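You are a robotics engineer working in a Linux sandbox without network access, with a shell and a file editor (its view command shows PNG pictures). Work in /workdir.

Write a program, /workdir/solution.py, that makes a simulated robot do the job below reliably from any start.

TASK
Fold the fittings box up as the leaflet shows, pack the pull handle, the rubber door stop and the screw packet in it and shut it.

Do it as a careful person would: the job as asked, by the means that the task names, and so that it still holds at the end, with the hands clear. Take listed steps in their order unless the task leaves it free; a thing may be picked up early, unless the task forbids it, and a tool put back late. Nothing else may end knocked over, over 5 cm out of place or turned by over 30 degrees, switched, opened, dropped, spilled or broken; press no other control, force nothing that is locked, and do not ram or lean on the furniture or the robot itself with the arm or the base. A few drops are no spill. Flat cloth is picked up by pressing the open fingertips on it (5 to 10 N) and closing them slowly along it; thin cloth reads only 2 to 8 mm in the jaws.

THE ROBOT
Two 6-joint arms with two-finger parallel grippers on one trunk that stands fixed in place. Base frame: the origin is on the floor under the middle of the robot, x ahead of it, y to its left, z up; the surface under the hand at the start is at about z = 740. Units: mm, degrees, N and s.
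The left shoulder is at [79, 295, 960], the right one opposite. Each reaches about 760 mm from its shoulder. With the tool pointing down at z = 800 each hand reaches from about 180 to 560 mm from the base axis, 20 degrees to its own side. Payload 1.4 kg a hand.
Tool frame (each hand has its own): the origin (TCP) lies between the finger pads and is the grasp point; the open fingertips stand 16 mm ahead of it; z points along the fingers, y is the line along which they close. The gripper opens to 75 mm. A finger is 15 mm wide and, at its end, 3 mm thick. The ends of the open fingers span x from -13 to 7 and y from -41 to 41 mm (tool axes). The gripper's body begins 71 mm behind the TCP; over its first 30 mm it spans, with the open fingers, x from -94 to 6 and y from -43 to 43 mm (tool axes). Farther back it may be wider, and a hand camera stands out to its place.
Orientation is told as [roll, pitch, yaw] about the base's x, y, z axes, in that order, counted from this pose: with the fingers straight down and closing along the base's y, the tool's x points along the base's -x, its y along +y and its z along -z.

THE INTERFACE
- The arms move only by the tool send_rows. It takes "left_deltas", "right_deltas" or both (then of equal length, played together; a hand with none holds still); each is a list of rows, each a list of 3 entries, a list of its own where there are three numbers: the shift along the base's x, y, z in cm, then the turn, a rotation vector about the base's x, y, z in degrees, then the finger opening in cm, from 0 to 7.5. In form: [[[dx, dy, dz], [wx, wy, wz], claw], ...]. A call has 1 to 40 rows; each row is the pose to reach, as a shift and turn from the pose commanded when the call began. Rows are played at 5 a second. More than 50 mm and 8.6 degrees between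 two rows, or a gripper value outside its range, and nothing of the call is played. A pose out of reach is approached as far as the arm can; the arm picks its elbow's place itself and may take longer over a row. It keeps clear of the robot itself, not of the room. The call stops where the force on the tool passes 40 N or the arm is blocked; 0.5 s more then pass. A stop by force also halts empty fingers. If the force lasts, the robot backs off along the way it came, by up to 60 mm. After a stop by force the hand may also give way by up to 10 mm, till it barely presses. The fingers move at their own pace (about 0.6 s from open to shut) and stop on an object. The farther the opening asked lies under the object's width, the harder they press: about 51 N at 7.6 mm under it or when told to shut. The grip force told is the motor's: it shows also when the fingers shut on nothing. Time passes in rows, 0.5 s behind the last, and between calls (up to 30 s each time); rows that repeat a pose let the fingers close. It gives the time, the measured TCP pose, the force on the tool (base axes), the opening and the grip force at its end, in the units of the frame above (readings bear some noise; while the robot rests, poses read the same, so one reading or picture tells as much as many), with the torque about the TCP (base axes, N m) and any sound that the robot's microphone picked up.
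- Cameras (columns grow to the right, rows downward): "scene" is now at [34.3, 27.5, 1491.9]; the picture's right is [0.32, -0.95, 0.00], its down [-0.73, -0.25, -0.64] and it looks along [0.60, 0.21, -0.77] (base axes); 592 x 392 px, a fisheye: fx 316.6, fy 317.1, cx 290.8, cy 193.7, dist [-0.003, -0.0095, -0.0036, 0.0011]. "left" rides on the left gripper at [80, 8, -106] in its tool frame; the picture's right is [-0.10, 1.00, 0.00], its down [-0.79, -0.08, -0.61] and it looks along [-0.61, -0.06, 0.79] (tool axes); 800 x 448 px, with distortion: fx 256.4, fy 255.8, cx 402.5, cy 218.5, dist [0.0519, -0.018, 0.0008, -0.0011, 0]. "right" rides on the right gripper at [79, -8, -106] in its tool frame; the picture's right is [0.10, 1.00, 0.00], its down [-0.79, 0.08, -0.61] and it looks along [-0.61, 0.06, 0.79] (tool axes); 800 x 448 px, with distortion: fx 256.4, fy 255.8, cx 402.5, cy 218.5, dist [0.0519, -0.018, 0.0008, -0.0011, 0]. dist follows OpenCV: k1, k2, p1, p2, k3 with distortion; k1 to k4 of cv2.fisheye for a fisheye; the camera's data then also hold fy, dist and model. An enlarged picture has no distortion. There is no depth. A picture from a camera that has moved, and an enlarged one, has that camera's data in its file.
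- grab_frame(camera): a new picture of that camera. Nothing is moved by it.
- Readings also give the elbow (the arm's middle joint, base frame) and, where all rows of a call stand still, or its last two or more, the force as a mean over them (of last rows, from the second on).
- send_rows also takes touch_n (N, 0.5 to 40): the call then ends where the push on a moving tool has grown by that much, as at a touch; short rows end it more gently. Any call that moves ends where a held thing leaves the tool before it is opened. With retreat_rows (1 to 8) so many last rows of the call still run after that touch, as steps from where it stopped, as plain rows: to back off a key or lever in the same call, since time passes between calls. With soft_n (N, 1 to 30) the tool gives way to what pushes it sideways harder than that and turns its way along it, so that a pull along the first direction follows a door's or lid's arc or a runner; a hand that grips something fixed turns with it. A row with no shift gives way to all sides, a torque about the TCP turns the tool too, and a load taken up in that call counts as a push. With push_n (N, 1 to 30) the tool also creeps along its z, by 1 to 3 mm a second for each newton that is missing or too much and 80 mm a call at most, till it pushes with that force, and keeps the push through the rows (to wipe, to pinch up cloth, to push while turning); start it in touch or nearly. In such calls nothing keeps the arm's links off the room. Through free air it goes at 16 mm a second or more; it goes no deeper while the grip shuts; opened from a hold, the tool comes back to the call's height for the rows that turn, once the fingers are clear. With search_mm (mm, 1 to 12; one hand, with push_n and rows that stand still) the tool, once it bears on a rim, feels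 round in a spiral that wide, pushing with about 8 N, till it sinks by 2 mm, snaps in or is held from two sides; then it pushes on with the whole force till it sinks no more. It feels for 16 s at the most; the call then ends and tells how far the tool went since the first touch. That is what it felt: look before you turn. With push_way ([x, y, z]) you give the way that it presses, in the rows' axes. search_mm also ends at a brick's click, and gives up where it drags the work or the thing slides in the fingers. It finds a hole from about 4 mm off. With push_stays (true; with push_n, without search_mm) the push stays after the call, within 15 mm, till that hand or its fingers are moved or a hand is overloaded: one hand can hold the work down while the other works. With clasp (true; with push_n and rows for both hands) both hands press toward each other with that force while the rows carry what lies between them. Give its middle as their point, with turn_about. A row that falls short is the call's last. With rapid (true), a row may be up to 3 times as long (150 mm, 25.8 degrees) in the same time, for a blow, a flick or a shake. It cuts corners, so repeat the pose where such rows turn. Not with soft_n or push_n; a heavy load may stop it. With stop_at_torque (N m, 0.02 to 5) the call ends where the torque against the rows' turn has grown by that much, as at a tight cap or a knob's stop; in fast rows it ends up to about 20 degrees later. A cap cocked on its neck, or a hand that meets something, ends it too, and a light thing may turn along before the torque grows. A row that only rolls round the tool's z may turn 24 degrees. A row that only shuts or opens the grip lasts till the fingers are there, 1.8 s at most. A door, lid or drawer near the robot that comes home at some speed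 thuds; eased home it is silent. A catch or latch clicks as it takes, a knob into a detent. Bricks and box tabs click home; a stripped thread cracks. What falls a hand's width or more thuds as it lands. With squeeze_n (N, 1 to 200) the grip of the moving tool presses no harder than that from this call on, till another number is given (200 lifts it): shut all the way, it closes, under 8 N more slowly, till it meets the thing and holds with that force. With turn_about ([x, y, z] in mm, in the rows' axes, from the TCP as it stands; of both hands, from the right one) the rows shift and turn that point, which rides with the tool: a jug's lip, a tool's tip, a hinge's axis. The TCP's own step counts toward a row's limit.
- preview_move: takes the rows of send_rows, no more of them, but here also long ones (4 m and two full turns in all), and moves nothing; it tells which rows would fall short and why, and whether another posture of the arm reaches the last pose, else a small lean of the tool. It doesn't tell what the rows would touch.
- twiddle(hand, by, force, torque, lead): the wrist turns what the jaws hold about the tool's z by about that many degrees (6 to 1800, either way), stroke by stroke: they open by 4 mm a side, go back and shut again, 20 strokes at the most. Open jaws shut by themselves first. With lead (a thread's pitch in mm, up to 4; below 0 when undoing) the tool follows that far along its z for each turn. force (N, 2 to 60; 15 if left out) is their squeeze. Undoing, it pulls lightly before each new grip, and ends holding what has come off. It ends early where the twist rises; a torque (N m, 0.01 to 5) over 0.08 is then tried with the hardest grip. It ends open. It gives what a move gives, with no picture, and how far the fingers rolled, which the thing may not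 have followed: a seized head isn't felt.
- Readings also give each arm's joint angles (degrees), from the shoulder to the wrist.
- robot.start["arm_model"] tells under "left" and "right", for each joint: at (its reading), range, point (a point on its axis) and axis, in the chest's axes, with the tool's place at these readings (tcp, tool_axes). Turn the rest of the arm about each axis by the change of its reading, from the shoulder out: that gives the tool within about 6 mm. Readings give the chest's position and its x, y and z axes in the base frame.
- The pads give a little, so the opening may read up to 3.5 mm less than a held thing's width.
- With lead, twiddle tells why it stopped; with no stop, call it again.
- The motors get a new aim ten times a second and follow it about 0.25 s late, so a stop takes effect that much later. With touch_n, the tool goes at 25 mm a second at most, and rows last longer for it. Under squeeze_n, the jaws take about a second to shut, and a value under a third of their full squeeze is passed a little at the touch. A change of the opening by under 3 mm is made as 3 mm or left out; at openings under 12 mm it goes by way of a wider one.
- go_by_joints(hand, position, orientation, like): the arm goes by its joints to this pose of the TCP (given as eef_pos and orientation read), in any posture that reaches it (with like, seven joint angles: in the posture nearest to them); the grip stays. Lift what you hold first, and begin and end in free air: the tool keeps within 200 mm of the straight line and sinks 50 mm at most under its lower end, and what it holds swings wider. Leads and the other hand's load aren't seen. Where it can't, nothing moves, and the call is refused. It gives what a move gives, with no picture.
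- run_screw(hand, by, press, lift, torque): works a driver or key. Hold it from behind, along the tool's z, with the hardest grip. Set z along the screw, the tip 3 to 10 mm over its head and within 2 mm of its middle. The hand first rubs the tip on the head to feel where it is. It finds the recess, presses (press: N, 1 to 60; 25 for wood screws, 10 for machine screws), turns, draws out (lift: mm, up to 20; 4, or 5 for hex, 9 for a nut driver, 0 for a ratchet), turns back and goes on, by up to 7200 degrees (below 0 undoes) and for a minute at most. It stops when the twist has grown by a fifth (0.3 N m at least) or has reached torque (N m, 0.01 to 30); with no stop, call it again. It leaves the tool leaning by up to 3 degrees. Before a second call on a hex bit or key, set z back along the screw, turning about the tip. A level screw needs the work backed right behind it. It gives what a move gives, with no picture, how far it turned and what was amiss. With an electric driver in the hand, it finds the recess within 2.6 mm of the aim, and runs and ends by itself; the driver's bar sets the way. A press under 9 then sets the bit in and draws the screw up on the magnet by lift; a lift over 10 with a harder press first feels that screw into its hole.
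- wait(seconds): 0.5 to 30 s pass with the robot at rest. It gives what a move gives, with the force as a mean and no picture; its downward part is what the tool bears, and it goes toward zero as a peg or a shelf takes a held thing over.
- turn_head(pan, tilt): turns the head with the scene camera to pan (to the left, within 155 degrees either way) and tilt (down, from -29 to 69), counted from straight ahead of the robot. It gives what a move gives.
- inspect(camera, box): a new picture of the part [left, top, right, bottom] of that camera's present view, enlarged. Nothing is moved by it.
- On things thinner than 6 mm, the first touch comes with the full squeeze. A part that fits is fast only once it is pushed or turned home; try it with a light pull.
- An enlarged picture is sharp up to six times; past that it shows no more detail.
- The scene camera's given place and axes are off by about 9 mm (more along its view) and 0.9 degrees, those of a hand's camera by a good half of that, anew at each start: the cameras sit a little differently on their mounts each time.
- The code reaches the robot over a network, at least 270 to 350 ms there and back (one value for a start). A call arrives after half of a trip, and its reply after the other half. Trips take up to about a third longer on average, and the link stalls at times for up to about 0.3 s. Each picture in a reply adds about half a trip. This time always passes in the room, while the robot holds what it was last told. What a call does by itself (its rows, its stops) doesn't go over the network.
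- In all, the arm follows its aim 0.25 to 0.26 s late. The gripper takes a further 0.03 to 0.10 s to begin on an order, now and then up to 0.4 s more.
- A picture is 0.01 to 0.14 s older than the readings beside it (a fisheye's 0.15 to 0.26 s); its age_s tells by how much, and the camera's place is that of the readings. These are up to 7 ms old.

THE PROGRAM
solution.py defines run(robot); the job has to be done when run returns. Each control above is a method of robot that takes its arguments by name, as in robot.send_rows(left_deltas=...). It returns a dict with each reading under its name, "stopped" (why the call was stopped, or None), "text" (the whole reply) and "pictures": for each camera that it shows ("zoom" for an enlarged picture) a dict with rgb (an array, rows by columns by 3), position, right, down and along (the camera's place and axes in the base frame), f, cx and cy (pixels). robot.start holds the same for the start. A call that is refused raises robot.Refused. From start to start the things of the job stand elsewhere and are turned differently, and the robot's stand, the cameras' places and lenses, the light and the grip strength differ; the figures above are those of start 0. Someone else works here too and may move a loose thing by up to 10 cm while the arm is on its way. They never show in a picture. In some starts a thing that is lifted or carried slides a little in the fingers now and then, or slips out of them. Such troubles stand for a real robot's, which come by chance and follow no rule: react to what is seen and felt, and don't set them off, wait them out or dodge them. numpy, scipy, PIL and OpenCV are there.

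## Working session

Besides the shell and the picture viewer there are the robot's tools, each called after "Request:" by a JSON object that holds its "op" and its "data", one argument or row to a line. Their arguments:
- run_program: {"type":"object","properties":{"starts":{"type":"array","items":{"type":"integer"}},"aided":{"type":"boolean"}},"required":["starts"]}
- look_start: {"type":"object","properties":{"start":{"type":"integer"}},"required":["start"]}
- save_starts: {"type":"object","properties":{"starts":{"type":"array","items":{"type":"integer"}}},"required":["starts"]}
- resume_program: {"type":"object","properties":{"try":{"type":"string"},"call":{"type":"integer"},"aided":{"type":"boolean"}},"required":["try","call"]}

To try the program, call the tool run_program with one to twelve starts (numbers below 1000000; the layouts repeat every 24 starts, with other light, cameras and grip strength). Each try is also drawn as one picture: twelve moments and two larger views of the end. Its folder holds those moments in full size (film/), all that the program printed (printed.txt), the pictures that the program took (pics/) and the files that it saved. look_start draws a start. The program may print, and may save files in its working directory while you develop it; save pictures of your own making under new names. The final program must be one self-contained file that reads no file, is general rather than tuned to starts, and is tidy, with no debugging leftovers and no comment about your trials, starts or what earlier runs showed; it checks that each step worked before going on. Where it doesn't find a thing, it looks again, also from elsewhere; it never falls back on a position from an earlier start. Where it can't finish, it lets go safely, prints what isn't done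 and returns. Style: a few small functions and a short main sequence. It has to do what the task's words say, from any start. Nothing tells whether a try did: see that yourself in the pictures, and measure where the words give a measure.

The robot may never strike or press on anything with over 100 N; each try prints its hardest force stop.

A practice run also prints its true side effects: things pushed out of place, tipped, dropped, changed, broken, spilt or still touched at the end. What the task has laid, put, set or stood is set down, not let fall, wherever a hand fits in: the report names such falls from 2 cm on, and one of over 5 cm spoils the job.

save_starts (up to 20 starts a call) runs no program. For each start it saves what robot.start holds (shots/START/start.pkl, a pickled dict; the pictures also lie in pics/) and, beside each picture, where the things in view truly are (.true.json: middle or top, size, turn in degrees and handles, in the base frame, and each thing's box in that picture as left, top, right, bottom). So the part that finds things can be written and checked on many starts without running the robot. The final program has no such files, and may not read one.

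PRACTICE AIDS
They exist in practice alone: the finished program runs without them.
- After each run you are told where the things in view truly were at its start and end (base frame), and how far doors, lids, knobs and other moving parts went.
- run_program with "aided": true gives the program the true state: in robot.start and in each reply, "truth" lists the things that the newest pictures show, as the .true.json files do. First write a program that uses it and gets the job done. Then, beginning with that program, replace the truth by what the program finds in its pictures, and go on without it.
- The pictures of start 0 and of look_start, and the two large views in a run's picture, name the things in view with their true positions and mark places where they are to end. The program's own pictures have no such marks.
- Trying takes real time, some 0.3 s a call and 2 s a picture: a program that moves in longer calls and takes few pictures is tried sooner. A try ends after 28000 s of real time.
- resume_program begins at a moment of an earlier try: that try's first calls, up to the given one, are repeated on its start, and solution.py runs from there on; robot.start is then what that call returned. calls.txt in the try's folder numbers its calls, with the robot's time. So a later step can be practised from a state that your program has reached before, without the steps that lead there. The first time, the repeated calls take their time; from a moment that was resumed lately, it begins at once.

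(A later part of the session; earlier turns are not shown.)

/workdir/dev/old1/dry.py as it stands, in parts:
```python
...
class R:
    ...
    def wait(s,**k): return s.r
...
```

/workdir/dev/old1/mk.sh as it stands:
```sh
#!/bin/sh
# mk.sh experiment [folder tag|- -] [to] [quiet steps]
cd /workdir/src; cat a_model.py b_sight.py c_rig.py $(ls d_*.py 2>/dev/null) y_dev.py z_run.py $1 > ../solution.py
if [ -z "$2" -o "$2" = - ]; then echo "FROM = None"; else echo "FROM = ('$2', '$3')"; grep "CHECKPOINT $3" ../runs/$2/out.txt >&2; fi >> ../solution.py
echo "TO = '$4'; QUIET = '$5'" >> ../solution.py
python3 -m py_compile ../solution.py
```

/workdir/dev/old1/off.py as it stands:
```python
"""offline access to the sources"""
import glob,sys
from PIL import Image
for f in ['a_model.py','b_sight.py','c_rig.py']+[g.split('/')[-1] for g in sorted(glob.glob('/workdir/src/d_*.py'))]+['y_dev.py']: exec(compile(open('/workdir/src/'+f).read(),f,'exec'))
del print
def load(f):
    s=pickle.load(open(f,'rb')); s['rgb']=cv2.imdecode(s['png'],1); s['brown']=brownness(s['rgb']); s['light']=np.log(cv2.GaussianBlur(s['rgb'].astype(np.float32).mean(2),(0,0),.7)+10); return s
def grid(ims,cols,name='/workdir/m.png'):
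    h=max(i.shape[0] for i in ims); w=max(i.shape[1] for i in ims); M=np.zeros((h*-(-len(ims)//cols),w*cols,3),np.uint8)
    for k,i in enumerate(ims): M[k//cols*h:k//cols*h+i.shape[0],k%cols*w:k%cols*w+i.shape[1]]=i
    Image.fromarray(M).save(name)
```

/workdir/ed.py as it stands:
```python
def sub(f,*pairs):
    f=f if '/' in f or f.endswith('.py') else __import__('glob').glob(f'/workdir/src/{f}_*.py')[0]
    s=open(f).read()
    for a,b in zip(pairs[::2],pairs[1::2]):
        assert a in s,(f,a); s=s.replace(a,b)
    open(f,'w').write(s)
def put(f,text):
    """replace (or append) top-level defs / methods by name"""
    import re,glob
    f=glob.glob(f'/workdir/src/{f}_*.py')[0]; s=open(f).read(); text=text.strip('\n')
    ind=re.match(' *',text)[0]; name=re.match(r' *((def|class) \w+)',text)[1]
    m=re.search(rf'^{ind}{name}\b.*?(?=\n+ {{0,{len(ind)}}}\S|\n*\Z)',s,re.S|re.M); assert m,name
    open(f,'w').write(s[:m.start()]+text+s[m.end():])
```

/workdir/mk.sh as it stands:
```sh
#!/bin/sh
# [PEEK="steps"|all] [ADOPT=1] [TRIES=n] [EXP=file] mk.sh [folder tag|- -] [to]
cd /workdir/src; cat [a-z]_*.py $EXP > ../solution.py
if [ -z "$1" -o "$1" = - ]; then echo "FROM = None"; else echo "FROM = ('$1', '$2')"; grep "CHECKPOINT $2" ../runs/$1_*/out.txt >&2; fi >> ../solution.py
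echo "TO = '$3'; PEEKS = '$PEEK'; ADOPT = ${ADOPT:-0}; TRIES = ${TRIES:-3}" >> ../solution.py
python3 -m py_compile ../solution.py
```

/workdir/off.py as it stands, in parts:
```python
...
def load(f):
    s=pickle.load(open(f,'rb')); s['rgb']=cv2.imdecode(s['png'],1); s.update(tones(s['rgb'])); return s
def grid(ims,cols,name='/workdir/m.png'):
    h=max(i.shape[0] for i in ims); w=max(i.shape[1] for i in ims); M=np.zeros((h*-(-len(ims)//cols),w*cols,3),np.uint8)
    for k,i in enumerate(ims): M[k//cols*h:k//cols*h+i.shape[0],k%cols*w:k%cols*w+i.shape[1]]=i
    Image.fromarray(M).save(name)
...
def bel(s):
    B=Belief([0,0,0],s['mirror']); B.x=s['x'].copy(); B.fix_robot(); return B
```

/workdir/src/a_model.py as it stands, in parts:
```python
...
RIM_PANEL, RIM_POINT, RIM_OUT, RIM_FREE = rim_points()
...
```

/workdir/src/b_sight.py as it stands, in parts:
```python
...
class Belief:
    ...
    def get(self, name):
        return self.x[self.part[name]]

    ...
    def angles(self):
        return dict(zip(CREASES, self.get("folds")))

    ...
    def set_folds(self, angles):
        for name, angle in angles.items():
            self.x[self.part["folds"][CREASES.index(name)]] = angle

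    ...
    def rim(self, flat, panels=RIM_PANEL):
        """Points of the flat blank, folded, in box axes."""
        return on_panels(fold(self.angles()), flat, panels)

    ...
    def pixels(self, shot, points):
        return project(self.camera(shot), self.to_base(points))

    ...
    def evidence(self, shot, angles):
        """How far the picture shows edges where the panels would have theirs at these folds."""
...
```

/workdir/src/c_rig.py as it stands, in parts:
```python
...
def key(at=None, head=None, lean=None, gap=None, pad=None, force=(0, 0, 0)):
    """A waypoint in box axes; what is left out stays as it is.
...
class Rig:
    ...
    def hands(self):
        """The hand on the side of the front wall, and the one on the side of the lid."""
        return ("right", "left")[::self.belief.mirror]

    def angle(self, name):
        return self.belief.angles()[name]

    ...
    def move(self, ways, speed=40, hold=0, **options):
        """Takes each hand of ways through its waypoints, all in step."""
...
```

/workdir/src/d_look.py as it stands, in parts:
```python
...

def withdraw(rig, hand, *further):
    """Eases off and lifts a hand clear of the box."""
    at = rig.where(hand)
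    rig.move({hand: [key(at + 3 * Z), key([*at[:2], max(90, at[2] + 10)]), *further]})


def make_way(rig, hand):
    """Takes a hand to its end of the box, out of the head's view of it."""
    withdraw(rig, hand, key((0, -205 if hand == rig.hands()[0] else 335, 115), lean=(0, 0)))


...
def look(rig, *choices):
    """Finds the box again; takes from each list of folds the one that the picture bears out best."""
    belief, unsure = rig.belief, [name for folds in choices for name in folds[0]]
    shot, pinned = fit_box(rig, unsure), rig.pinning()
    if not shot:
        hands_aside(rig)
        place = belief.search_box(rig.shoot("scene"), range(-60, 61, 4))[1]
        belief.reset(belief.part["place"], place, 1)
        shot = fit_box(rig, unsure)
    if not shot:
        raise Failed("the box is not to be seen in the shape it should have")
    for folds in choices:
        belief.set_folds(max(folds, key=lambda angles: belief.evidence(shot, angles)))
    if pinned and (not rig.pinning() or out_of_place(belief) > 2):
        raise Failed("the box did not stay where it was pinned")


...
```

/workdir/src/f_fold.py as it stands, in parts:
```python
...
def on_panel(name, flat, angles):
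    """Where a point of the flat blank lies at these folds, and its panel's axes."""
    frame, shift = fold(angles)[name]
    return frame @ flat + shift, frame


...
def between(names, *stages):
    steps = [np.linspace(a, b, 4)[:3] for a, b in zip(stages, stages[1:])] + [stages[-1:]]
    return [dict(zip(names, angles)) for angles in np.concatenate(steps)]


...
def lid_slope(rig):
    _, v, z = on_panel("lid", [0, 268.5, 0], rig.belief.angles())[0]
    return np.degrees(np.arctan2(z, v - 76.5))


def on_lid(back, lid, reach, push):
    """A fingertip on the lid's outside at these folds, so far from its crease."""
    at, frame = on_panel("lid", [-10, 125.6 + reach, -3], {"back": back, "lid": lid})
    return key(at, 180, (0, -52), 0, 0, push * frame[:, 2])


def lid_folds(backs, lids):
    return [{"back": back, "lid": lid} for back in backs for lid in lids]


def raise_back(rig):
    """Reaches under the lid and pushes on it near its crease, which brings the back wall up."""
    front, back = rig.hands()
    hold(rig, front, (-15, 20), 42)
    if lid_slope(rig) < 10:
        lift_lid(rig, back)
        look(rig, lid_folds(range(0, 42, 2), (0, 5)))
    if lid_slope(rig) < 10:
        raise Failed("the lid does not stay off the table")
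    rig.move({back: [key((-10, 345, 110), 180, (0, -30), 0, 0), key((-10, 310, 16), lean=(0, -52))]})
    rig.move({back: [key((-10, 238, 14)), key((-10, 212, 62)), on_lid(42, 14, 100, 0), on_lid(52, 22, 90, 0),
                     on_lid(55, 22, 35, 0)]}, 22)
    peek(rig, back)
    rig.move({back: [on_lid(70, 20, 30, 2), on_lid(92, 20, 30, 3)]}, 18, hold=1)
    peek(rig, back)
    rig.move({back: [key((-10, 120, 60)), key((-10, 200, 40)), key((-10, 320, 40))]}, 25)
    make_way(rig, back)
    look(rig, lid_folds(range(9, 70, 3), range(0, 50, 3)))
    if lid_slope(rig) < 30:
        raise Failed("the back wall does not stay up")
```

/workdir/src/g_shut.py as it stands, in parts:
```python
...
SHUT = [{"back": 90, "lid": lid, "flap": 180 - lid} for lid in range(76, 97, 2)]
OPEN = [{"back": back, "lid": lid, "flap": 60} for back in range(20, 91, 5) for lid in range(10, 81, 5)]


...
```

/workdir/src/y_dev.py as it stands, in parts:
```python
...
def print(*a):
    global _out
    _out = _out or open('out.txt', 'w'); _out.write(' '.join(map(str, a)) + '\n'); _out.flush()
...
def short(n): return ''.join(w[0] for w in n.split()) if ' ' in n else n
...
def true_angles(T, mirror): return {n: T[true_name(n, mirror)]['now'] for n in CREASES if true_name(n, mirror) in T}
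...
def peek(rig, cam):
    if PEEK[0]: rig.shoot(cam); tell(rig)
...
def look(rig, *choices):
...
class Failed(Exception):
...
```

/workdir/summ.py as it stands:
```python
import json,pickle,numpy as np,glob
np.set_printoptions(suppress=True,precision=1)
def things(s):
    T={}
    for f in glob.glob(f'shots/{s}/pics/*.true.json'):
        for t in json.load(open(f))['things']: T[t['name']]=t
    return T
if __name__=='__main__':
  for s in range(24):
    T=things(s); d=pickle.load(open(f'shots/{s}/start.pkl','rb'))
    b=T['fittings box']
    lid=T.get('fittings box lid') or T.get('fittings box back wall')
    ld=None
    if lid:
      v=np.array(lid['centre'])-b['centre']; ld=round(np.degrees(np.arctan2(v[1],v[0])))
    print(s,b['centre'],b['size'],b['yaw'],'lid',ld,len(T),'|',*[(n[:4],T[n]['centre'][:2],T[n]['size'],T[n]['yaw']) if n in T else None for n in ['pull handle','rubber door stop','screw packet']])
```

View /workdir/m.png

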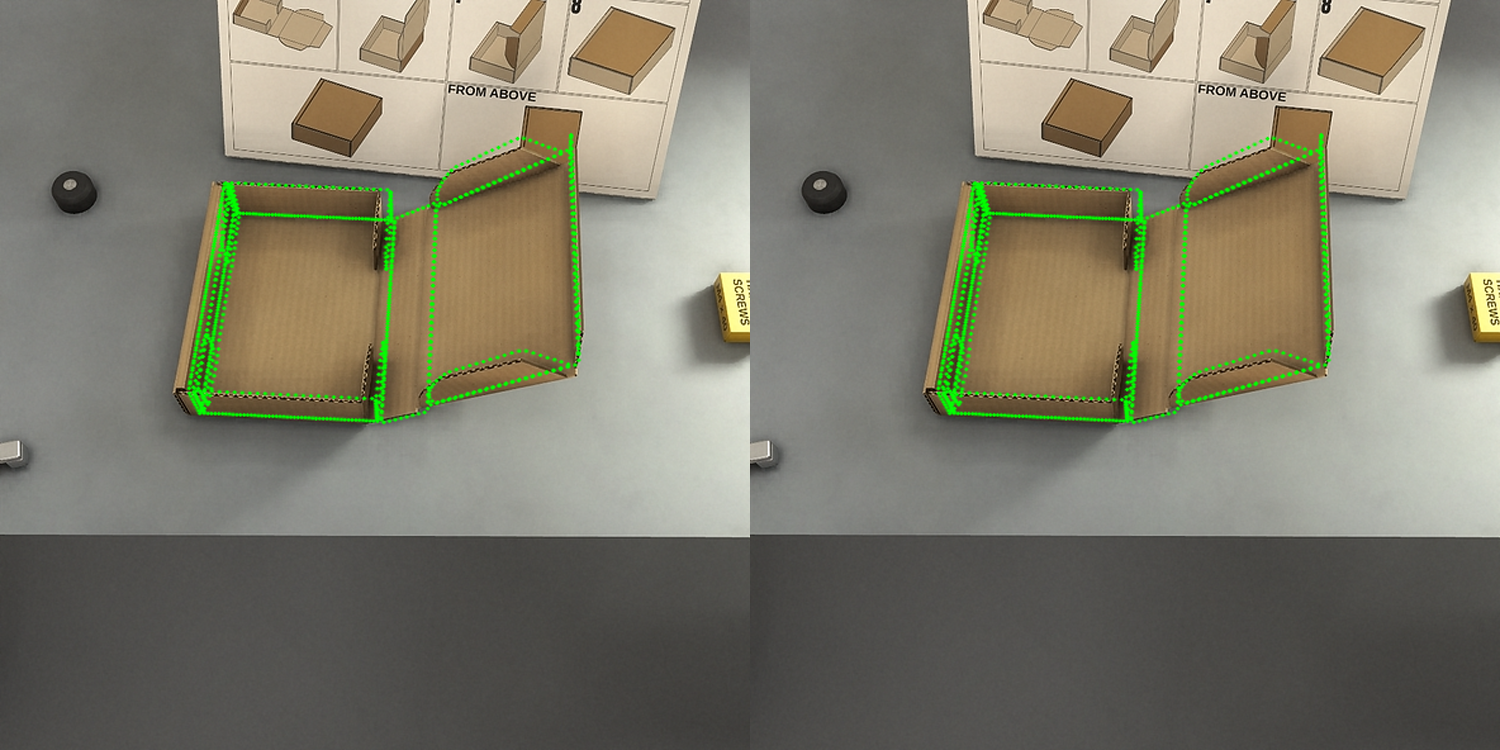

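```bash
cd /workdir; cat off.py; cat > /tmp/q.py <<'E'
from off import *
for n in (244,247,249):
    s=load(f'runs/064_start2/shots/{n}.pkl'); T=s['T']; print(n,{k:v for k,v in T['fittings box'].items() if k!='box'}); print({short(k):round(v) for k,v in true_angles(T,-1).items()})
    B=bel(s); print({short(k):round(v) for k,v in B.angles().items()}, B.get('place'))
    for k in ('lid flap','lid','front wall','back wall'):
        if 'fittings box '+k in T: print(k,T['fittings box '+k]['centre'])
E
PYTHONPATH=. python3 /tmp/q.py
```

```text
"""offline access to the sources"""
import glob,sys
from PIL import Image
for f in [g.split('/')[-1] for g in sorted(glob.glob('/workdir/src/[a-y]_*.py'))]: exec(compile(open('/workdir/src/'+f).read(),f,'exec'))
del print
def load(f):
    s=pickle.load(open(f,'rb')); s['rgb']=cv2.imdecode(s['png'],1); s.update(tones(s['rgb'])); return s
def grid(ims,cols,name='/workdir/m.png'):
    h=max(i.shape[0] for i in ims); w=max(i.shape[1] for i in ims); M=np.zeros((h*-(-len(ims)//cols),w*cols,3),np.uint8)
    for k,i in enumerate(ims): M[k//cols*h:k//cols*h+i.shape[0],k%cols*w:k%cols*w+i.shape[1]]=i
    Image.fromarray(M).save(name)
import warnings; warnings.simplefilter('ignore')
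def bel(s):
    B=Belief([0,0,0],s['mirror']); B.x=s['x'].copy(); B.fix_robot(); return BTraceback (most recent call last):
  File "/tmp/q.py", line 1, in <module>
    from off import *
  File "/workdir/off.py", line 4, in <module>
    for f in [g.split('/')[-1] for g in sorted(glob.glob('/workdir/src/[a-y]_*.py'))]: exec(compile(open('/workdir/src/'+f).read(),f,'exec'))
                                                                                       ~~~~^^^^^^^^^^^^^^^^^^^^^^^^^^^^^^^^^^^^^^^^^^^^^^^^^^
  File "a_model.py", line 5, in <module>
    del print
ModuleNotFoundError: No module named 'cv2'
```

```bash
cd /workdir; echo $PYTHONPATH; cp /tmp/q.py q.py; python3 q.py
```

```text
244 {'name': 'fittings box', 'centre': [394.0, 99.0, 741.0], 'size': [203.0, 153.0, 3.0], 'yaw': 177.0, 'tilt': 0, 'foot_top_z': [740.0, 743.0]}
{'front': 89, 'top': 84, 'inner': 95, 'back': 38, 'flap': 58, 'fs': 89, 'ffe': 90, 'fbe': 91, 'ns': 89, 'nfe': 90, 'nbe': 88}
{'front': 90, 'top': 80, 'inner': 100, 'back': 15, 'lid': 5, 'flap': 58, 'fs': 90, 'ffe': 90, 'fbe': 91, 'fw': 94, 'ns': 90, 'nfe': 90, 'nbe': 88, 'nw': 90} [400.4  95.1  -2.6]
lid flap [383.0, -126.0, 880.0]
front wall [397.0, 176.0, 766.0]
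back wall [389.0, 3.0, 757.0]
247 {'name': 'fittings box', 'centre': [393.0, 108.0, 741.0], 'size': [203.0, 153.0, 3.0], 'yaw': 177.0, 'tilt': 0, 'foot_top_z': [740.0, 743.0]}
{'front': 89, 'top': 84, 'inner': 95, 'flap': 57, 'ffe': 90, 'ns': 89, 'nfe': 90}
{'front': 90, 'top': 80, 'inner': 100, 'back': 38, 'lid': 3, 'flap': 58, 'fs': 90, 'ffe': 90, 'fbe': 91, 'fw': 94, 'ns': 90, 'nfe': 90, 'nbe': 88, 'nw': 90} [400.6  95.3  -2.7]
lid flap [381.0, -125.0, 871.0]
front wall [397.0, 185.0, 766.0]
249 {'name': 'fittings box', 'centre': [393.0, 108.0, 741.0], 'size': [203.0, 153.0, 3.0], 'yaw': 177.0, 'tilt': 0, 'foot_top_z': [740.0, 743.0]}
{'front': 89, 'top': 84, 'inner': 95, 'flap': 57, 'ffe': 90, 'ns': 89, 'nfe': 90, 'nw': 90}
{'front': 90, 'top': 80, 'inner': 100, 'back': 38, 'lid': 3, 'flap': 58, 'fs': 90, 'ffe': 90, 'fbe': 91, 'fw': 94, 'ns': 90, 'nfe': 90, 'nbe': 88, 'nw': 90} [404. 104.  -4.]
lid flap [381.0, -125.0, 871.0]
front wall [397.0, 185.0, 766.0]
```

```bash
cd /workdir; cat > q.py <<'E'
from off import *
ims=[]
for n,pl in ((244,(400.6,95.3,-2.7)),(247,(399.6,104.3,-2.7))):
    s=load(f'runs/064_start2/shots/{n}.pkl'); B=bel(s); B.x[B.part['place']]=pl; B.set_folds({'back':38,'lid':-0.6}); im=s['rgb'].copy()
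    for p in B.pixels(s,B.rim(RIM_POINT))[::2]: cv2.circle(im,tuple(np.int32(p*16)),8,(0,255,0),-1,cv2.LINE_AA,4)
    h,w=im.shape[:2]; ims.append(cv2.resize(im[int(.15*h):int(.62*h),int(.18*w):int(.84*w)],None,fx=1.9,fy=1.9,interpolation=cv2.INTER_CUBIC))
grid(ims,2)
E
python3 q.py
```

```text
(no output)
```

View /workdir/m.png

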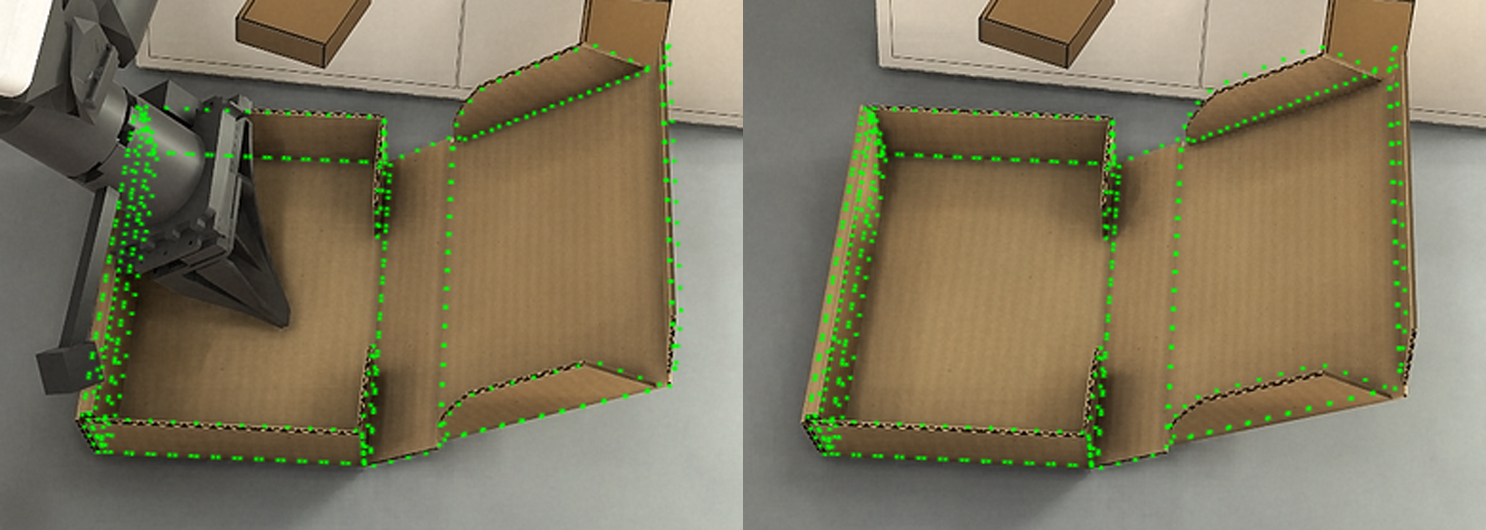

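```bash
cd /workdir; cat > e.py <<'E'
from ed import *
sub('f','''def lid_folds(backs, lids):
    return [{"back": back, "lid": lid} for back in backs for lid in lids]


''','','look(rig, lid_folds(range(0, 42, 2), (0, 5)))','look(rig, OPEN)','look(rig, lid_folds(range(9, 70, 3), range(0, 50, 3)))','look(rig, OPEN)','if lid_slope(rig) < 30:','if lid_slope(rig) < 28:')
sub('d','''    belief, unsure = rig.belief, [name for folds in choices for name in folds[0]]
''','''    if rig.angle("back") > 8 and not choices:
        choices = [OPEN]
    belief, unsure = rig.belief, [name for folds in choices for name in folds[0]]
''','''

def withdraw(''','''OPEN = [{"back": back, "lid": lid} for back in range(0, 91, 3) for lid in range(-9, min(back + 12, 82), 3)]


def withdraw(''')
sub('g','''OPEN = [{"back": back, "lid": lid, "flap": 60} for back in range(20, 91, 5) for lid in range(10, 81, 5)]
''','')
E
python3 e.py; ADOPT=1 PEEK=all TRIES=1 ./mk.sh 063 fold_flap 2>/dev/null; cat > q.py <<'E'
from off import *
for n,pl in ((236,(400.4,95.1,-2.6)),(244,(400.6,95.3,-2.7)),(247,(399.6,104.3,-2.7))):
    s=load(f'runs/064_start2/shots/{n}.pkl'); B=bel(s); B.x[B.part['place']]=pl; t=time.time()
    e=sorted([(round(B.evidence(s,a)),a['back'],a['lid']) for a in OPEN])[::-1]; print(n,e[:7],len(OPEN),time.time()-t)
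E
python3 q.py
```

```text
236 [(138, 15, 0), (135, 18, -3), (135, 9, 9), (134, 12, 3), (133, 12, 6), (131, 21, -9), (129, 18, -6)] 661 2.0583720207214355
244 [(127, 39, 0), (127, 36, 3), (123, 45, -9), (111, 30, 12), (108, 33, 6), (105, 42, -3), (105, 42, -6)] 661 1.8886637687683105
247 [(126, 33, 3), (124, 39, -6), (122, 30, 6), (115, 36, 0), (112, 42, -9), (108, 27, 12), (105, 36, -3)] 661 1.9530887603759766
```

Request:
{"op": "resume_program", "data": {
  "try": "063_start2",
  "call": 225,
  "aided": true
}}

```text
start 2: the program ran to its end; ended at 836 s after 94 calls; force stops 0; side effects: none; picture: runs/065_start2/film.png
truly, at the start (base frame, mm): fittings box middle [345.0, 123.0, 741.0], turned 153.0 degrees; pull handle middle [246.0, 372.0, 750.0], turned 102.0 degrees; fittings box inside top [344.0, 121.0, 743.0], turned 153.0 degrees; rubber door stop middle [517.0, 322.0, 750.0], turned 25.0 degrees; screw packet middle [452.0, -214.0, 750.0], turned -142.0 degrees; fittings box right front ear middle [279.0, 272.0, 741.0], turned to -0.0 degrees (shut 90.0, open 0.0); fittings box lid middle [254.0, -52.0, 741.0], turned to 0.0 degrees (shut 90.0, open 0.0); fittings box inner wall middle [416.0, 262.0, 741.0], turned to -0.0 degrees (shut 90.0, open 0.0); fittings box wall top middle [404.0, 238.0, 741.0], turned to -0.0 degrees (shut 90.0, open 0.0); fittings box back wall middle [298.0, 33.0, 741.0], turned to -0.0 degrees (shut 90.0, open 0.0); fittings box front wall middle [391.0, 213.0, 741.0], turned to -0.0 degrees (shut 90.0, open 0.0); fittings box right side middle [232.0, 181.0, 741.0], turned to 0.0 degrees (shut 90.0, open 0.0); electric cross screwdriver middle [434.0, 570.0, 899.0], turned -90.0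 degrees; fittings box right lid wing middle [150.0, -2.0, 741.0], turned to 0.0 degrees (shut 90.0, open 0.0); fittings box left lid wing middle [356.0, -108.0, 741.0], turned to 0.0 degrees (shut 90.0, open 0.0); fittings box lid flap middle [212.0, -134.0, 741.0], turned to 0.0 degrees (shut 90.0, open 0.0)
truly, at the end (base frame, mm): fittings box middle [397.0, 154.0, 741.0], turned 179.0 degrees; pull handle middle [386.0, 121.0, 753.0], turned -1.0 degrees; fittings box inside top [397.0, 152.0, 743.0], turned 179.0 degrees; rubber door stop middle [342.0, 177.0, 753.0], turned 23.0 degrees; screw packet middle [412.0, 164.0, 753.0], turned 179.0 degrees; electric cross screwdriver middle [434.0, 570.0, 899.0], turned -90.0 degrees; screw block middle [320.0, 590.0, 750.0], turned -90.0 degrees; tool block middle [435.0, 570.0, 775.0], turned -90.0 degrees; fittings box wall top middle [399.0, 227.0, 791.0], turned to 84.0 degrees (shut 90.0, open 0.0); fittings box front wall middle [399.0, 231.0, 766.0], turned to 89.4 degrees (shut 90.0, open 0.0); fittings box inner wall middle [399.0, 224.0, 767.0], turned to 95.1 degrees (shut 90.0, open 0.0); fittings box right side middle [295.0, 156.0, 766.0], turned to 88.9 degrees (shut 90.0, open 0.0)
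truly, parts that move: fittings box right front ear turns from 90 (shut) to 0 (open) degrees: -0 at the start, -0 to -0 on the way, -0 at the end; fittings box lid turns from 90 (shut) to 0 (open) degrees: 0 at the start, -0.6 to 47.8 on the way, 21.9 at the end; fittings box inner wall turns from 90 (shut) to 0 (open) degrees: -0 at the start, -0 to 95.3 on the way, 95.1 at the end; fittings box wall top turns from 90 (shut) to 0 (open) degrees: -0 at the start, -0 to 84.1 on the way, 84 at the end; fittings box back wall turns from 90 (shut) to 0 (open) degrees: -0 at the start, -0 to 90.6 on the way, 46.6 at the end; fittings box front wall turns from 90 (shut) to 0 (open) degrees: -0 at the start, -0 to 89.4 on the way, 89.4 at the end; fittings box right side turns from 90 (shut) to 0 (open) degrees: 0 at the start, 0 to 88.9 on the way, 88.9 at the end; fittings box right lid wing turns from 90 (shut) to 0 (open) degrees: 0 at the start, 0 to 90.5 on the way, 90.5 at the end
```

```bash
cd /workdir; r=$(ls runs | tail -1); sed -n '/POINT raise_back/,$p' runs/$r/out.txt | sed -E 's/ err \[.*//; s/ f=0 0 0//' | cut -c1-120 | awk '/POINT pack/{p=1} p||!/^[0-9]/'; tail -3 runs/$r/printed.txt
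```

```text
CHECKPOINT raise_back 245 t=651
   T 247 y=108 | saw  fit 0.92
   found 250 pull [252, 367, 102] 0.86/0.85 e7 rubb [525, 318, 0] 0.85/0.35 e9 scre [401, -299, 0] 0.78/0.16 e6
   near pull h 0.77 [-4.  5.  1.]
PICK 255 pull handle cost 21 pitch 12 gap 16
   T 261  | saw  fit 0.92
   found 264 pull [391, 74, 177] 0.88/0.86 e8
   near rubber 0.78 [-0.  4. -0.]
PICK 269 rubber door stop cost 19 pitch 12 gap 36
   T 275  | saw  fit 0.92
   found 278 rubb [348, 128, 0] 0.91/0.35 e9
   near screw  0.90 [-4. -9. -1.]
PICK 283 screw packet cost 21 pitch 12 gap 39
   T 289  | saw  fit 0.94
   found 292 scre [417, 116, 0] 0.88/0.17 e10
CHECKPOINT pack 292 t=774
293 l at=0 -75 63 o=92 0 48 d=0 1 -1 F=0 1 -2 g=60
293 r at=-10 300 70 o=180 0 -53 d=-2 0 -1 F=1 0 -2 g=72
294 l at=0 -75 53 o=92 0 48 d=-8 -15 -34 f=0 0 -14 F=0 0 -1 g=60
295 r at=-10 28 86 o=180 0 -45 d=-2 3 -2 f=0 -1 0 F=3 -5 -2 g=72
   T 296 back=91 lid=44 nbe=90 y=119 
297 l at=-10 -59 144 o=180 0 45 d=-1 -7 -2 F=-4 5 1 g=0
298 l at=-10 -76 114 o=180 0 45 d=0 0 -3 F=0 0 -3 g=1
298 r at=-10 26 84 o=180 0 -43 d=0 -4 5 f=0 -1 0 F=3 -3 -2 g=72
   T 299 lid=35 x=395 y=135 
300 l at=-10 -75 99 o=180 0 45 d=-1 0 -3 f=0 1 -1 F=1 0 -1 g=1
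300 r at=-10 24 81 o=180 0 -41 d=0 -7 8 f=0 -2 0 F=3 -4 -1 g=72
   T 301 y=140 
302 l at=-10 -72 85 o=180 0 45 d=-2 4 -3 f=0 2 -1 F=0 1 -1 g=1
302 r at=-10 23 78 o=180 0 -39 d=1 -9 11 f=0 -3 0 F=4 -4 -3 g=72
   T 303 y=143 
304 l at=-10 -66 76 o=180 0 45 d=-3 7 -1 f=0 3 -1 F=0 2 -2 g=1
304 r at=-10 22 76 o=180 0 -37 d=1 -11 13 f=0 -4 0 F=4 -3 -1 g=72
   T 305 x=397 y=145 yaw=-1 
306 l at=-10 -67 61 o=180 0 45 d=-3 7 -1 f=0 3 0 F=1 -1 -1 g=1
306 r at=-10 19 71 o=180 0 -34 d=3 -16 18 f=0 -4 0 F=4 -4 -2 g=72
   T 307 y=154 
308 l at=-10 -69 54 o=180 0 45 d=-4 8 0 f=0 3 0 F=-1 -1 -2 g=1
308 r at=-10 18 68 o=180 0 -33 d=3 -16 20 f=0 -4 0 F=5 -4 -3 g=72
   T 309  
310 r at=-10 17 62 o=180 0 -31 d=5 -13 19 f=0 -3 -3 F=4 -5 -6 g=72
   T 311 lid=40 flap=54 
312 l at=-10 -90 64 o=180 0 45 d=1 -1 0 F=0 -2 2 g=1
312 r at=-10 17 60 o=180 0 -30 d=6 -8 8 f=0 -1 -4 F=3 -4 -6 g=72
313 r at=-10 300 70 o=180 0 -53 d=0 0 -1 F=3 3 -1 g=72
314 l at=0 -205 115 o=180 0 0 d=0 0 1 F=0 0 3 g=1
315 r at=0 335 115 o=180 0 0 d=0 -2 0 F=3 -1 0 g=72
317 l at=-163 -359 250 o=178 0 0 d=0 -2 0 F=2 -4 3 g=1
317 r at=-131 580 250 o=178 0 0 d=-2 3 1 F=3 3 3 g=72
   T 319  | saw back=54 lid=12 flap=58 fit 0.94
FAILED 319 the lid is not shut 
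GAVE UP the lid is not shut
```

```bash
cd /workdir; cp src/g_shut.py dev/g_shut_065.py; cat > src/g_shut.py <<'E'


# ---------------------------------------------------------------- shutting

TUCKED = [{"back": back, "lid": slope - back, "flap": 268 - slope} for back in (75, 80, 85, 90) for slope in range(168, 185, 2)]


def cupped(lid, reach, down=0, ahead=0):
    """One finger on the lid, so far from its crease, and the other where it props the back wall."""
    at, _ = on_panel("lid", [-10, 125.6 + reach, -2], {"back": 90, "lid": lid})
    lean = np.degrees(np.arccos((79 - at[1]) / 72))
    return key(at, 180, (0, -lean), 72, -36, (0, -ahead, -down))


def forked(v, z, gap, ahead=0, down=0):
    """The upper of two fingers that lie one over the other: it bends the flap till the lower meets the front wall."""
    return key((-10, v, z), 180, (0, 55), gap, gap / 2, (0, ahead, -down))


def bring_lid_over(rig):
    """Swings the lid over the box while the other hand bears on the front wall."""
    front, back = rig.hands()
    rig.move({front: [key((0, -60, 115), 92, (0, 48), 60, 0), key((0, -60, 63))]})
    rig.move({front: [key((0, -60, 52)), key(force=-12 * Z)]}, 12)
    look(rig)
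    wall, lid = rig.angle("back"), rig.angle("lid")
    stages = between(("back", "lid", "push"), (wall - 15, lid, 0), (88, max(lid, 8), 1), (90, 44, 1.5), (90, 60, 1.5))
    path = [on_lid(**stage, reach=112) for stage in stages]
    rig.move({back: [key((-10, 345, 150), 180, (0, -30), 0, 0), key((-10, 300, 65), lean=(0, -52))]})
    rig.move({back: path + [key(force=-2 * Z)]}, 18)
    peek(rig, front)


def tuck_flap(rig):
    """Takes the lid over by its flap, pushes that in over the front wall and draws it down behind it."""
    front, back = rig.hands()
    over, on = (on_panel("flap", [0, 296, -2], {"back": 90, "lid": lid, "flap": rig.angle("flap")})[0][1:] for lid in (48, 64))
    rig.move({front: [key((0, -60, 60)), key((0, -125, 68)), forked(-135, 140, 45), forked(on[0], over[1], 45)]}, 25)
    peek(rig, front)
    rig.move({front: [forked(*on, 45, 0.5, 2)]}, 12)
    peek(rig, front)
    rig.move({back: [on_lid(90, 45, 100, 0), key((-10, 65, 110), gap=72, pad=0), key((-10, 72, 50))]}, 25)
    rig.move({back: [cupped(60, 48)]}, 12)
    peek(rig, front)
    for fork, cup in ((forked(-52, 80, 45, 6, 2), cupped(60, 48, 0, 5)), (forked(-52, 66, 45, 6, 4), cupped(62, 50, 0, 5)),
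                      (forked(-58, 58, 35, 7, 4), cupped(74, 60, 2, 7)), (forked(-63, 53, 26, 7, 4), cupped(82, 62, 5, 7))):
        rig.move({front: [fork], back: [cup]}, 10, hold=1)
        peek(rig, front)
    rig.move({front: [forked(-72, 59, 26), forked(-95, 80, 26)], back: [cupped(86, 62, 6, 2)]}, 12)
    peek(rig, front)


def press_lid(rig, push):
    front, back = rig.hands()
    rig.move({front: [key((-10, -52, 95), 180, (0, 35), 0, 0)]}, 25)
    rig.move({front: [key((-10, -52, 48), force=-push * Z)]}, 12, hold=2)
    peek(rig, front)


def shut(rig):
    front, back = rig.hands()
    ajar = [{**folds, "flap": rig.angle("flap")} for folds in OPEN]
    bring_lid_over(rig)
    tuck_flap(rig)
    press_lid(rig, 6)
    rig.move({back: [cupped(91, 62, 6, 7)]}, 12, hold=2)
    peek(rig, front)
    for hand in (back, front):
        make_way(rig, hand)
        peek(rig, "scene")
    rig.robot.wait(seconds=20)
    look(rig, TUCKED + ajar)
    if rig.angle("back") + rig.angle("lid") < 177:
        raise Failed("the lid is not shut")
E
cat dry.py | head -50; ADOPT=1 PEEK=all TRIES=1 ./mk.sh 065 pack
```

```text
"""kinematic dry run: perfect robot, no pictures. dry.py [v] [layouts]"""
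import sys,os,pickle,numpy as np,warnings; warnings.simplefilter('ignore')
from scipy.spatial.transform import Rotation as Ro
from summ import things
for n in [int(a) for a in sys.argv[1:] if a!='v'] or [1]:
    os.chdir('/workdir'); T=things(n); os.makedirs('/tmp/dry_start12',exist_ok=True); os.chdir('/tmp/dry_start12')
    G={'__name__':'sol'}; exec(open('/workdir/solution.py').read(),G); G.update(FROM=None,TO='',PEEKS='',TRIES=1)
    m=1 if abs(T['fittings box']['yaw'])<90 else -1
    P={k:np.array([*T[k]['centre'][:2],T[k]['yaw']%180]) if k in T else np.array([450.,-350,0]) for k in G['THINGS']}
    B=G['Belief']; B.update=lambda *a,**k:1; B.learn_mount=lambda *a:0
    B.search_box=lambda s,*a:(s.mirror*m,list(G['true_place'](T,m)))
    B.search_thing=lambda s,shot,name,*a:[(2,*P[name])]; B.check_thing=lambda *a:(1,np.zeros(3))
    cur=[0]; pk=G['pick_up']; sd=G['set_down']; sl=G['slide_box']
    def pick(rig,t,name,p): cur[0]=name; return pk(rig,t,name,p)
    def put(rig,g,h,p,f): sd(rig,g,h,p,f); P[cur[0]]=np.array([*p[:2],0]); G['print']('PUT',p)
    def slide(rig): sl(rig); rig.belief.x[:3]=G['work_place'](rig.belief)+eval(os.environ.get('OFF','0'))
    def look(rig,*ch):
        for c in ch:
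            for k in c[0]:
                a={'flap':55}.get(k,90)
                if k in G['FRONT']: a=G['LOCKED'][k] if c[0] is G['LOCKED'] else dict(front=46,top=38,inner=25)[k]
                if k in('back','lid') and 'flap' not in c[0]: a=dict(back=15,lid=0)[k] if len(c)<60 else dict(back=35,lid=23)[k]
                if ' ear' in k and len(ch)==1: a=-12
                rig.belief.set_folds({k:a})
    G.update(find_things=G['_find'],pick_up=pick,set_down=put,slide_box=slide,look=look)
    G['Rig'].where=lambda s,h,pad=None:s.as_key(h,s.aim[h],0,s.last[h][7] if pad is None else pad)[:3]
    G['Rig'].gap=lambda s,h:max(s.reply[h+'_finger_gap'],0) or 40
    G['Rig'].shoot=G['_shoot']
    class R:
        Refused=KeyboardInterrupt
        def __init__(s):
            s.start=pickle.load(open(f'/workdir/shots/{n}/start.pkl','rb')); s.r=dict(s.start); s.r['text']='t: 0 click'; s.r['stopped']=None; s.r['pictures']['zoom']=s.r['pictures']['scene']
        def send_rows(s,**kw):
            s.r=dict(s.r)
            for h in ('left','right'):
                if h+'_deltas' in kw:
                    d=kw[h+'_deltas'][-1]; k=len(kw[h+'_deltas'])
                    s.r[h+'_eef_pos']=np.add(s.r[h+'_eef_pos'],np.array(d[0])*10); s.r[h+'_finger_gap']=d[2]*10
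                    s.r[h+'_orientation']=(Ro.from_rotvec(d[1],degrees=True)*Ro.from_euler('xyz',s.r[h+'_orientation'],degrees=True)).as_euler('xyz',degrees=True)
            s.r['t']+=k*.2+.9
            return s.r
        def turn_head(s,**k): return s.r
        wait=grab_frame=inspect=turn_head
    G['run'](R()); print(n,'; '.join(' '.join(l.split()) for l in open('out.txt') if 'v' in sys.argv or l.startswith(('CLIP','CLOSE','FAIL','PICK','PUT')+(('CHECK',) if len(sys.argv)<3 else ()))))CHECKPOINT pack 292 t=774
```

Request:
{"op": "resume_program", "data": {
  "try": "065_start2",
  "call": 292,
  "aided": true
}}

```text
start 2: the program ran to its end; ended at 878 s after 38 calls; force stops 0; side effects: none; picture: runs/066_start2/film.png
truly, at the start (base frame, mm): fittings box middle [345.0, 123.0, 741.0], turned 153.0 degrees; pull handle middle [246.0, 372.0, 750.0], turned 102.0 degrees; fittings box inside top [344.0, 121.0, 743.0], turned 153.0 degrees; rubber door stop middle [517.0, 322.0, 750.0], turned 25.0 degrees; screw packet middle [452.0, -214.0, 750.0], turned -142.0 degrees; fittings box right front ear middle [279.0, 272.0, 741.0], turned to -0.0 degrees (shut 90.0, open 0.0); fittings box lid middle [254.0, -52.0, 741.0], turned to 0.0 degrees (shut 90.0, open 0.0); fittings box inner wall middle [416.0, 262.0, 741.0], turned to -0.0 degrees (shut 90.0, open 0.0); fittings box wall top middle [404.0, 238.0, 741.0], turned to -0.0 degrees (shut 90.0, open 0.0); fittings box back wall middle [298.0, 33.0, 741.0], turned to -0.0 degrees (shut 90.0, open 0.0); fittings box front wall middle [391.0, 213.0, 741.0], turned to -0.0 degrees (shut 90.0, open 0.0); fittings box right side middle [232.0, 181.0, 741.0], turned to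 0.0 degrees (shut 90.0, open 0.0); electric cross screwdriver middle [434.0, 570.0, 899.0], turned -90.0 degrees; fittings box right lid wing middle [150.0, -2.0, 741.0], turned to 0.0 degrees (shut 90.0, open 0.0); fittings box left lid wing middle [356.0, -108.0, 741.0], turned to 0.0 degrees (shut 90.0, open 0.0); fittings box lid flap middle [212.0, -134.0, 741.0], turned to 0.0 degrees (shut 90.0, open 0.0)
truly, at the end (base frame, mm): fittings box middle [391.0, 99.0, 741.0], turned 178.0 degrees; pull handle middle [380.0, 67.0, 753.0], turned -2.0 degrees; fittings box inside top [391.0, 97.0, 743.0], turned 178.0 degrees; rubber door stop middle [334.0, 123.0, 753.0], turned 22.0 degrees; screw packet middle [407.0, 110.0, 753.0], turned 179.0 degrees; electric cross screwdriver middle [434.0, 570.0, 899.0], turned -90.0 degrees; screw block middle [320.0, 590.0, 750.0], turned -90.0 degrees; tool block middle [435.0, 570.0, 775.0], turned -90.0 degrees; fittings box wall top middle [394.0, 173.0, 791.0], turned to 83.8 degrees (shut 90.0, open 0.0); fittings box front wall middle [394.0, 176.0, 766.0], turned to 89.4 degrees (shut 90.0, open 0.0); fittings box inner wall middle [394.0, 169.0, 767.0], turned to 95.3 degrees (shut 90.0, open 0.0); fittings box right side middle [290.0, 102.0, 766.0], turned to 89.8 degrees (shut 90.0, open 0.0)
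truly, parts that move: fittings box right front ear turns from 90 (shut) to 0 (open) degrees: -0 at the start, -0 to -0 on the way, -0 at the end; fittings box lid turns from 90 (shut) to 0 (open) degrees: 0 at the start, -0.6 to 95.6 on the way, 56.4 at the end; fittings box inner wall turns from 90 (shut) to 0 (open) degrees: -0 at the start, -0 to 95.3 on the way, 95.3 at the end; fittings box wall top turns from 90 (shut) to 0 (open) degrees: -0 at the start, -0 to 84.1 on the way, 83.8 at the end; fittings box back wall turns from 90 (shut) to 0 (open) degrees: -0 at the start, -0 to 90.5 on the way, 51.4 at the end; fittings box front wall turns from 90 (shut) to 0 (open) degrees: -0 at the start, -0 to 90.6 on the way, 89.4 at the end; fittings box right side turns from 90 (shut) to 0 (open) degrees: 0 at the start, 0 to 89.8 on the way, 89.8 at the end; fittings box right lid wing turns from 90 (shut) to 0 (open) degrees: 0 at the start, 0 to 90.5 on the way, 89.5 at the end
```

```bash
cd /workdir; r=$(ls runs | tail -1); cat runs/$r/out.txt | sed -E 's/ err \[.*//; s/ f=0 0 0//' | cut -c1-140; tail -3 runs/$r/printed.txt
```

```text
293 l at=0 -60 63 o=92 0 48 d=-1 1 1 F=0 1 -3 g=60
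294 l at=0 -60 52 o=92 0 48 d=-1 0 3 f=0 0 -12 F=0 0 -17 g=60
   T 295 front=90 top=84 inner=95 back=35 fs=89 ffe=90 fbe=91 fw=94 ns=89 nbe=88 x=394 y=108 yaw=-2 | saw  fit 0.93
296 r at=-10 300 65 o=180 0 -52 d=1 1 1 F=-1 0 -2 g=0
297 r at=-10 -18 110 o=180 0 -52 d=-1 0 -7 f=0 0 -2 F=4 -4 -2 g=0
   T 298 back=90 lid=60 flap=57 nw=90 
299 l at=-10 -77 142 o=180 0 55 d=-1 1 0 F=-5 3 1 g=45
   T 300 nbe=90 
301 l at=-10 -77 102 o=180 0 55 d=0 1 -5 f=0 0 -2 F=0 0 -3 g=45
   T 302 lid=63 flap=65 
303 r at=-10 72 50 o=180 0 -52 d=-2 1 -2 F=0 0 -2 g=72
304 r at=-10 37 78 o=180 0 -54 d=-3 -1 0 F=3 -2 -2 g=72
   T 305  
306 l at=-10 -52 80 o=180 0 55 d=-2 2 -3 f=0 6 -2 F=1 5 -2 g=45
306 r at=-10 37 78 o=180 0 -54 d=-2 -2 3 f=0 -5 0 F=4 -5 -2 g=72
   T 307 lid=52 flap=58 
308 l at=-10 -52 66 o=180 0 55 d=-2 1 -13 f=0 6 -4 F=4 1 -2 g=45
308 r at=-10 34 77 o=180 0 -51 d=1 -4 4 f=0 -5 0 F=1 -4 3 g=72
   T 309 lid=55 y=110 
310 l at=-10 -58 58 o=180 0 55 d=-3 -1 -14 f=0 7 -4 F=3 2 -2 g=34
310 r at=-10 20 71 o=180 0 -35 d=-1 -5 6 f=0 -7 -2 F=5 -9 -4 g=72
   T 311 lid=64 y=112 
312 l at=-10 -63 53 o=180 0 55 d=-3 -2 -12 f=0 7 -4 F=3 3 -2 g=31
312 r at=-10 16 63 o=180 0 -28 d=-1 -4 12 f=0 -7 -5 F=3 -13 -8 g=71
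   T 313 flap=56 y=115 
NOTE 314 ['stopped in row 6 (left hand): the held thing left the tool; the commanded pose is now the measured one']
316 l at=-10 -95 80 o=180 0 55 d=0 -6 -14 F=-1 2 2 g=25
316 r at=-10 15 58 o=180 0 -27 d=1 -11 8 f=0 -2 -6 F=3 -2 -8 g=72
   T 317 back=88 lid=74 flap=26 y=127 
318 l at=-10 -52 95 o=180 0 35 d=6 -24 -10 F=1 6 3 g=0
319 l at=-10 -52 48 o=180 0 35 d=-1 -15 4 f=0 0 -6 F=2 8 -16 g=0
   T 320 lid=96 flap=-70 x=392 y=103 
321 r at=-10 14 53 o=180 0 -26 d=-3 1 -7 f=0 -7 -6 F=5 -7 -8 g=72
   T 322  
324 r at=0 335 115 o=180 0 0 d=-2 3 -2 F=-2 1 1 g=72
   T 325 back=51 lid=56 fbe=88 nbe=88 y=99 
326 l at=0 -205 115 o=180 0 0 d=-2 0 2 F=0 -1 3 g=0
   T 327 flap=-21 
   T 329  | saw back=51 lid=57 flap=58(-21) fit 0.83
FAILED 329 the lid is not shut 
GAVE UP the lid is not shut
330 l at=-161 -368 250 o=178 0 0 d=-1 -4 2 F=3 -2 2 g=0
330 r at=-129 572 250 o=178 0 0 d=1 -1 -1 F=3 2 4 g=72
```

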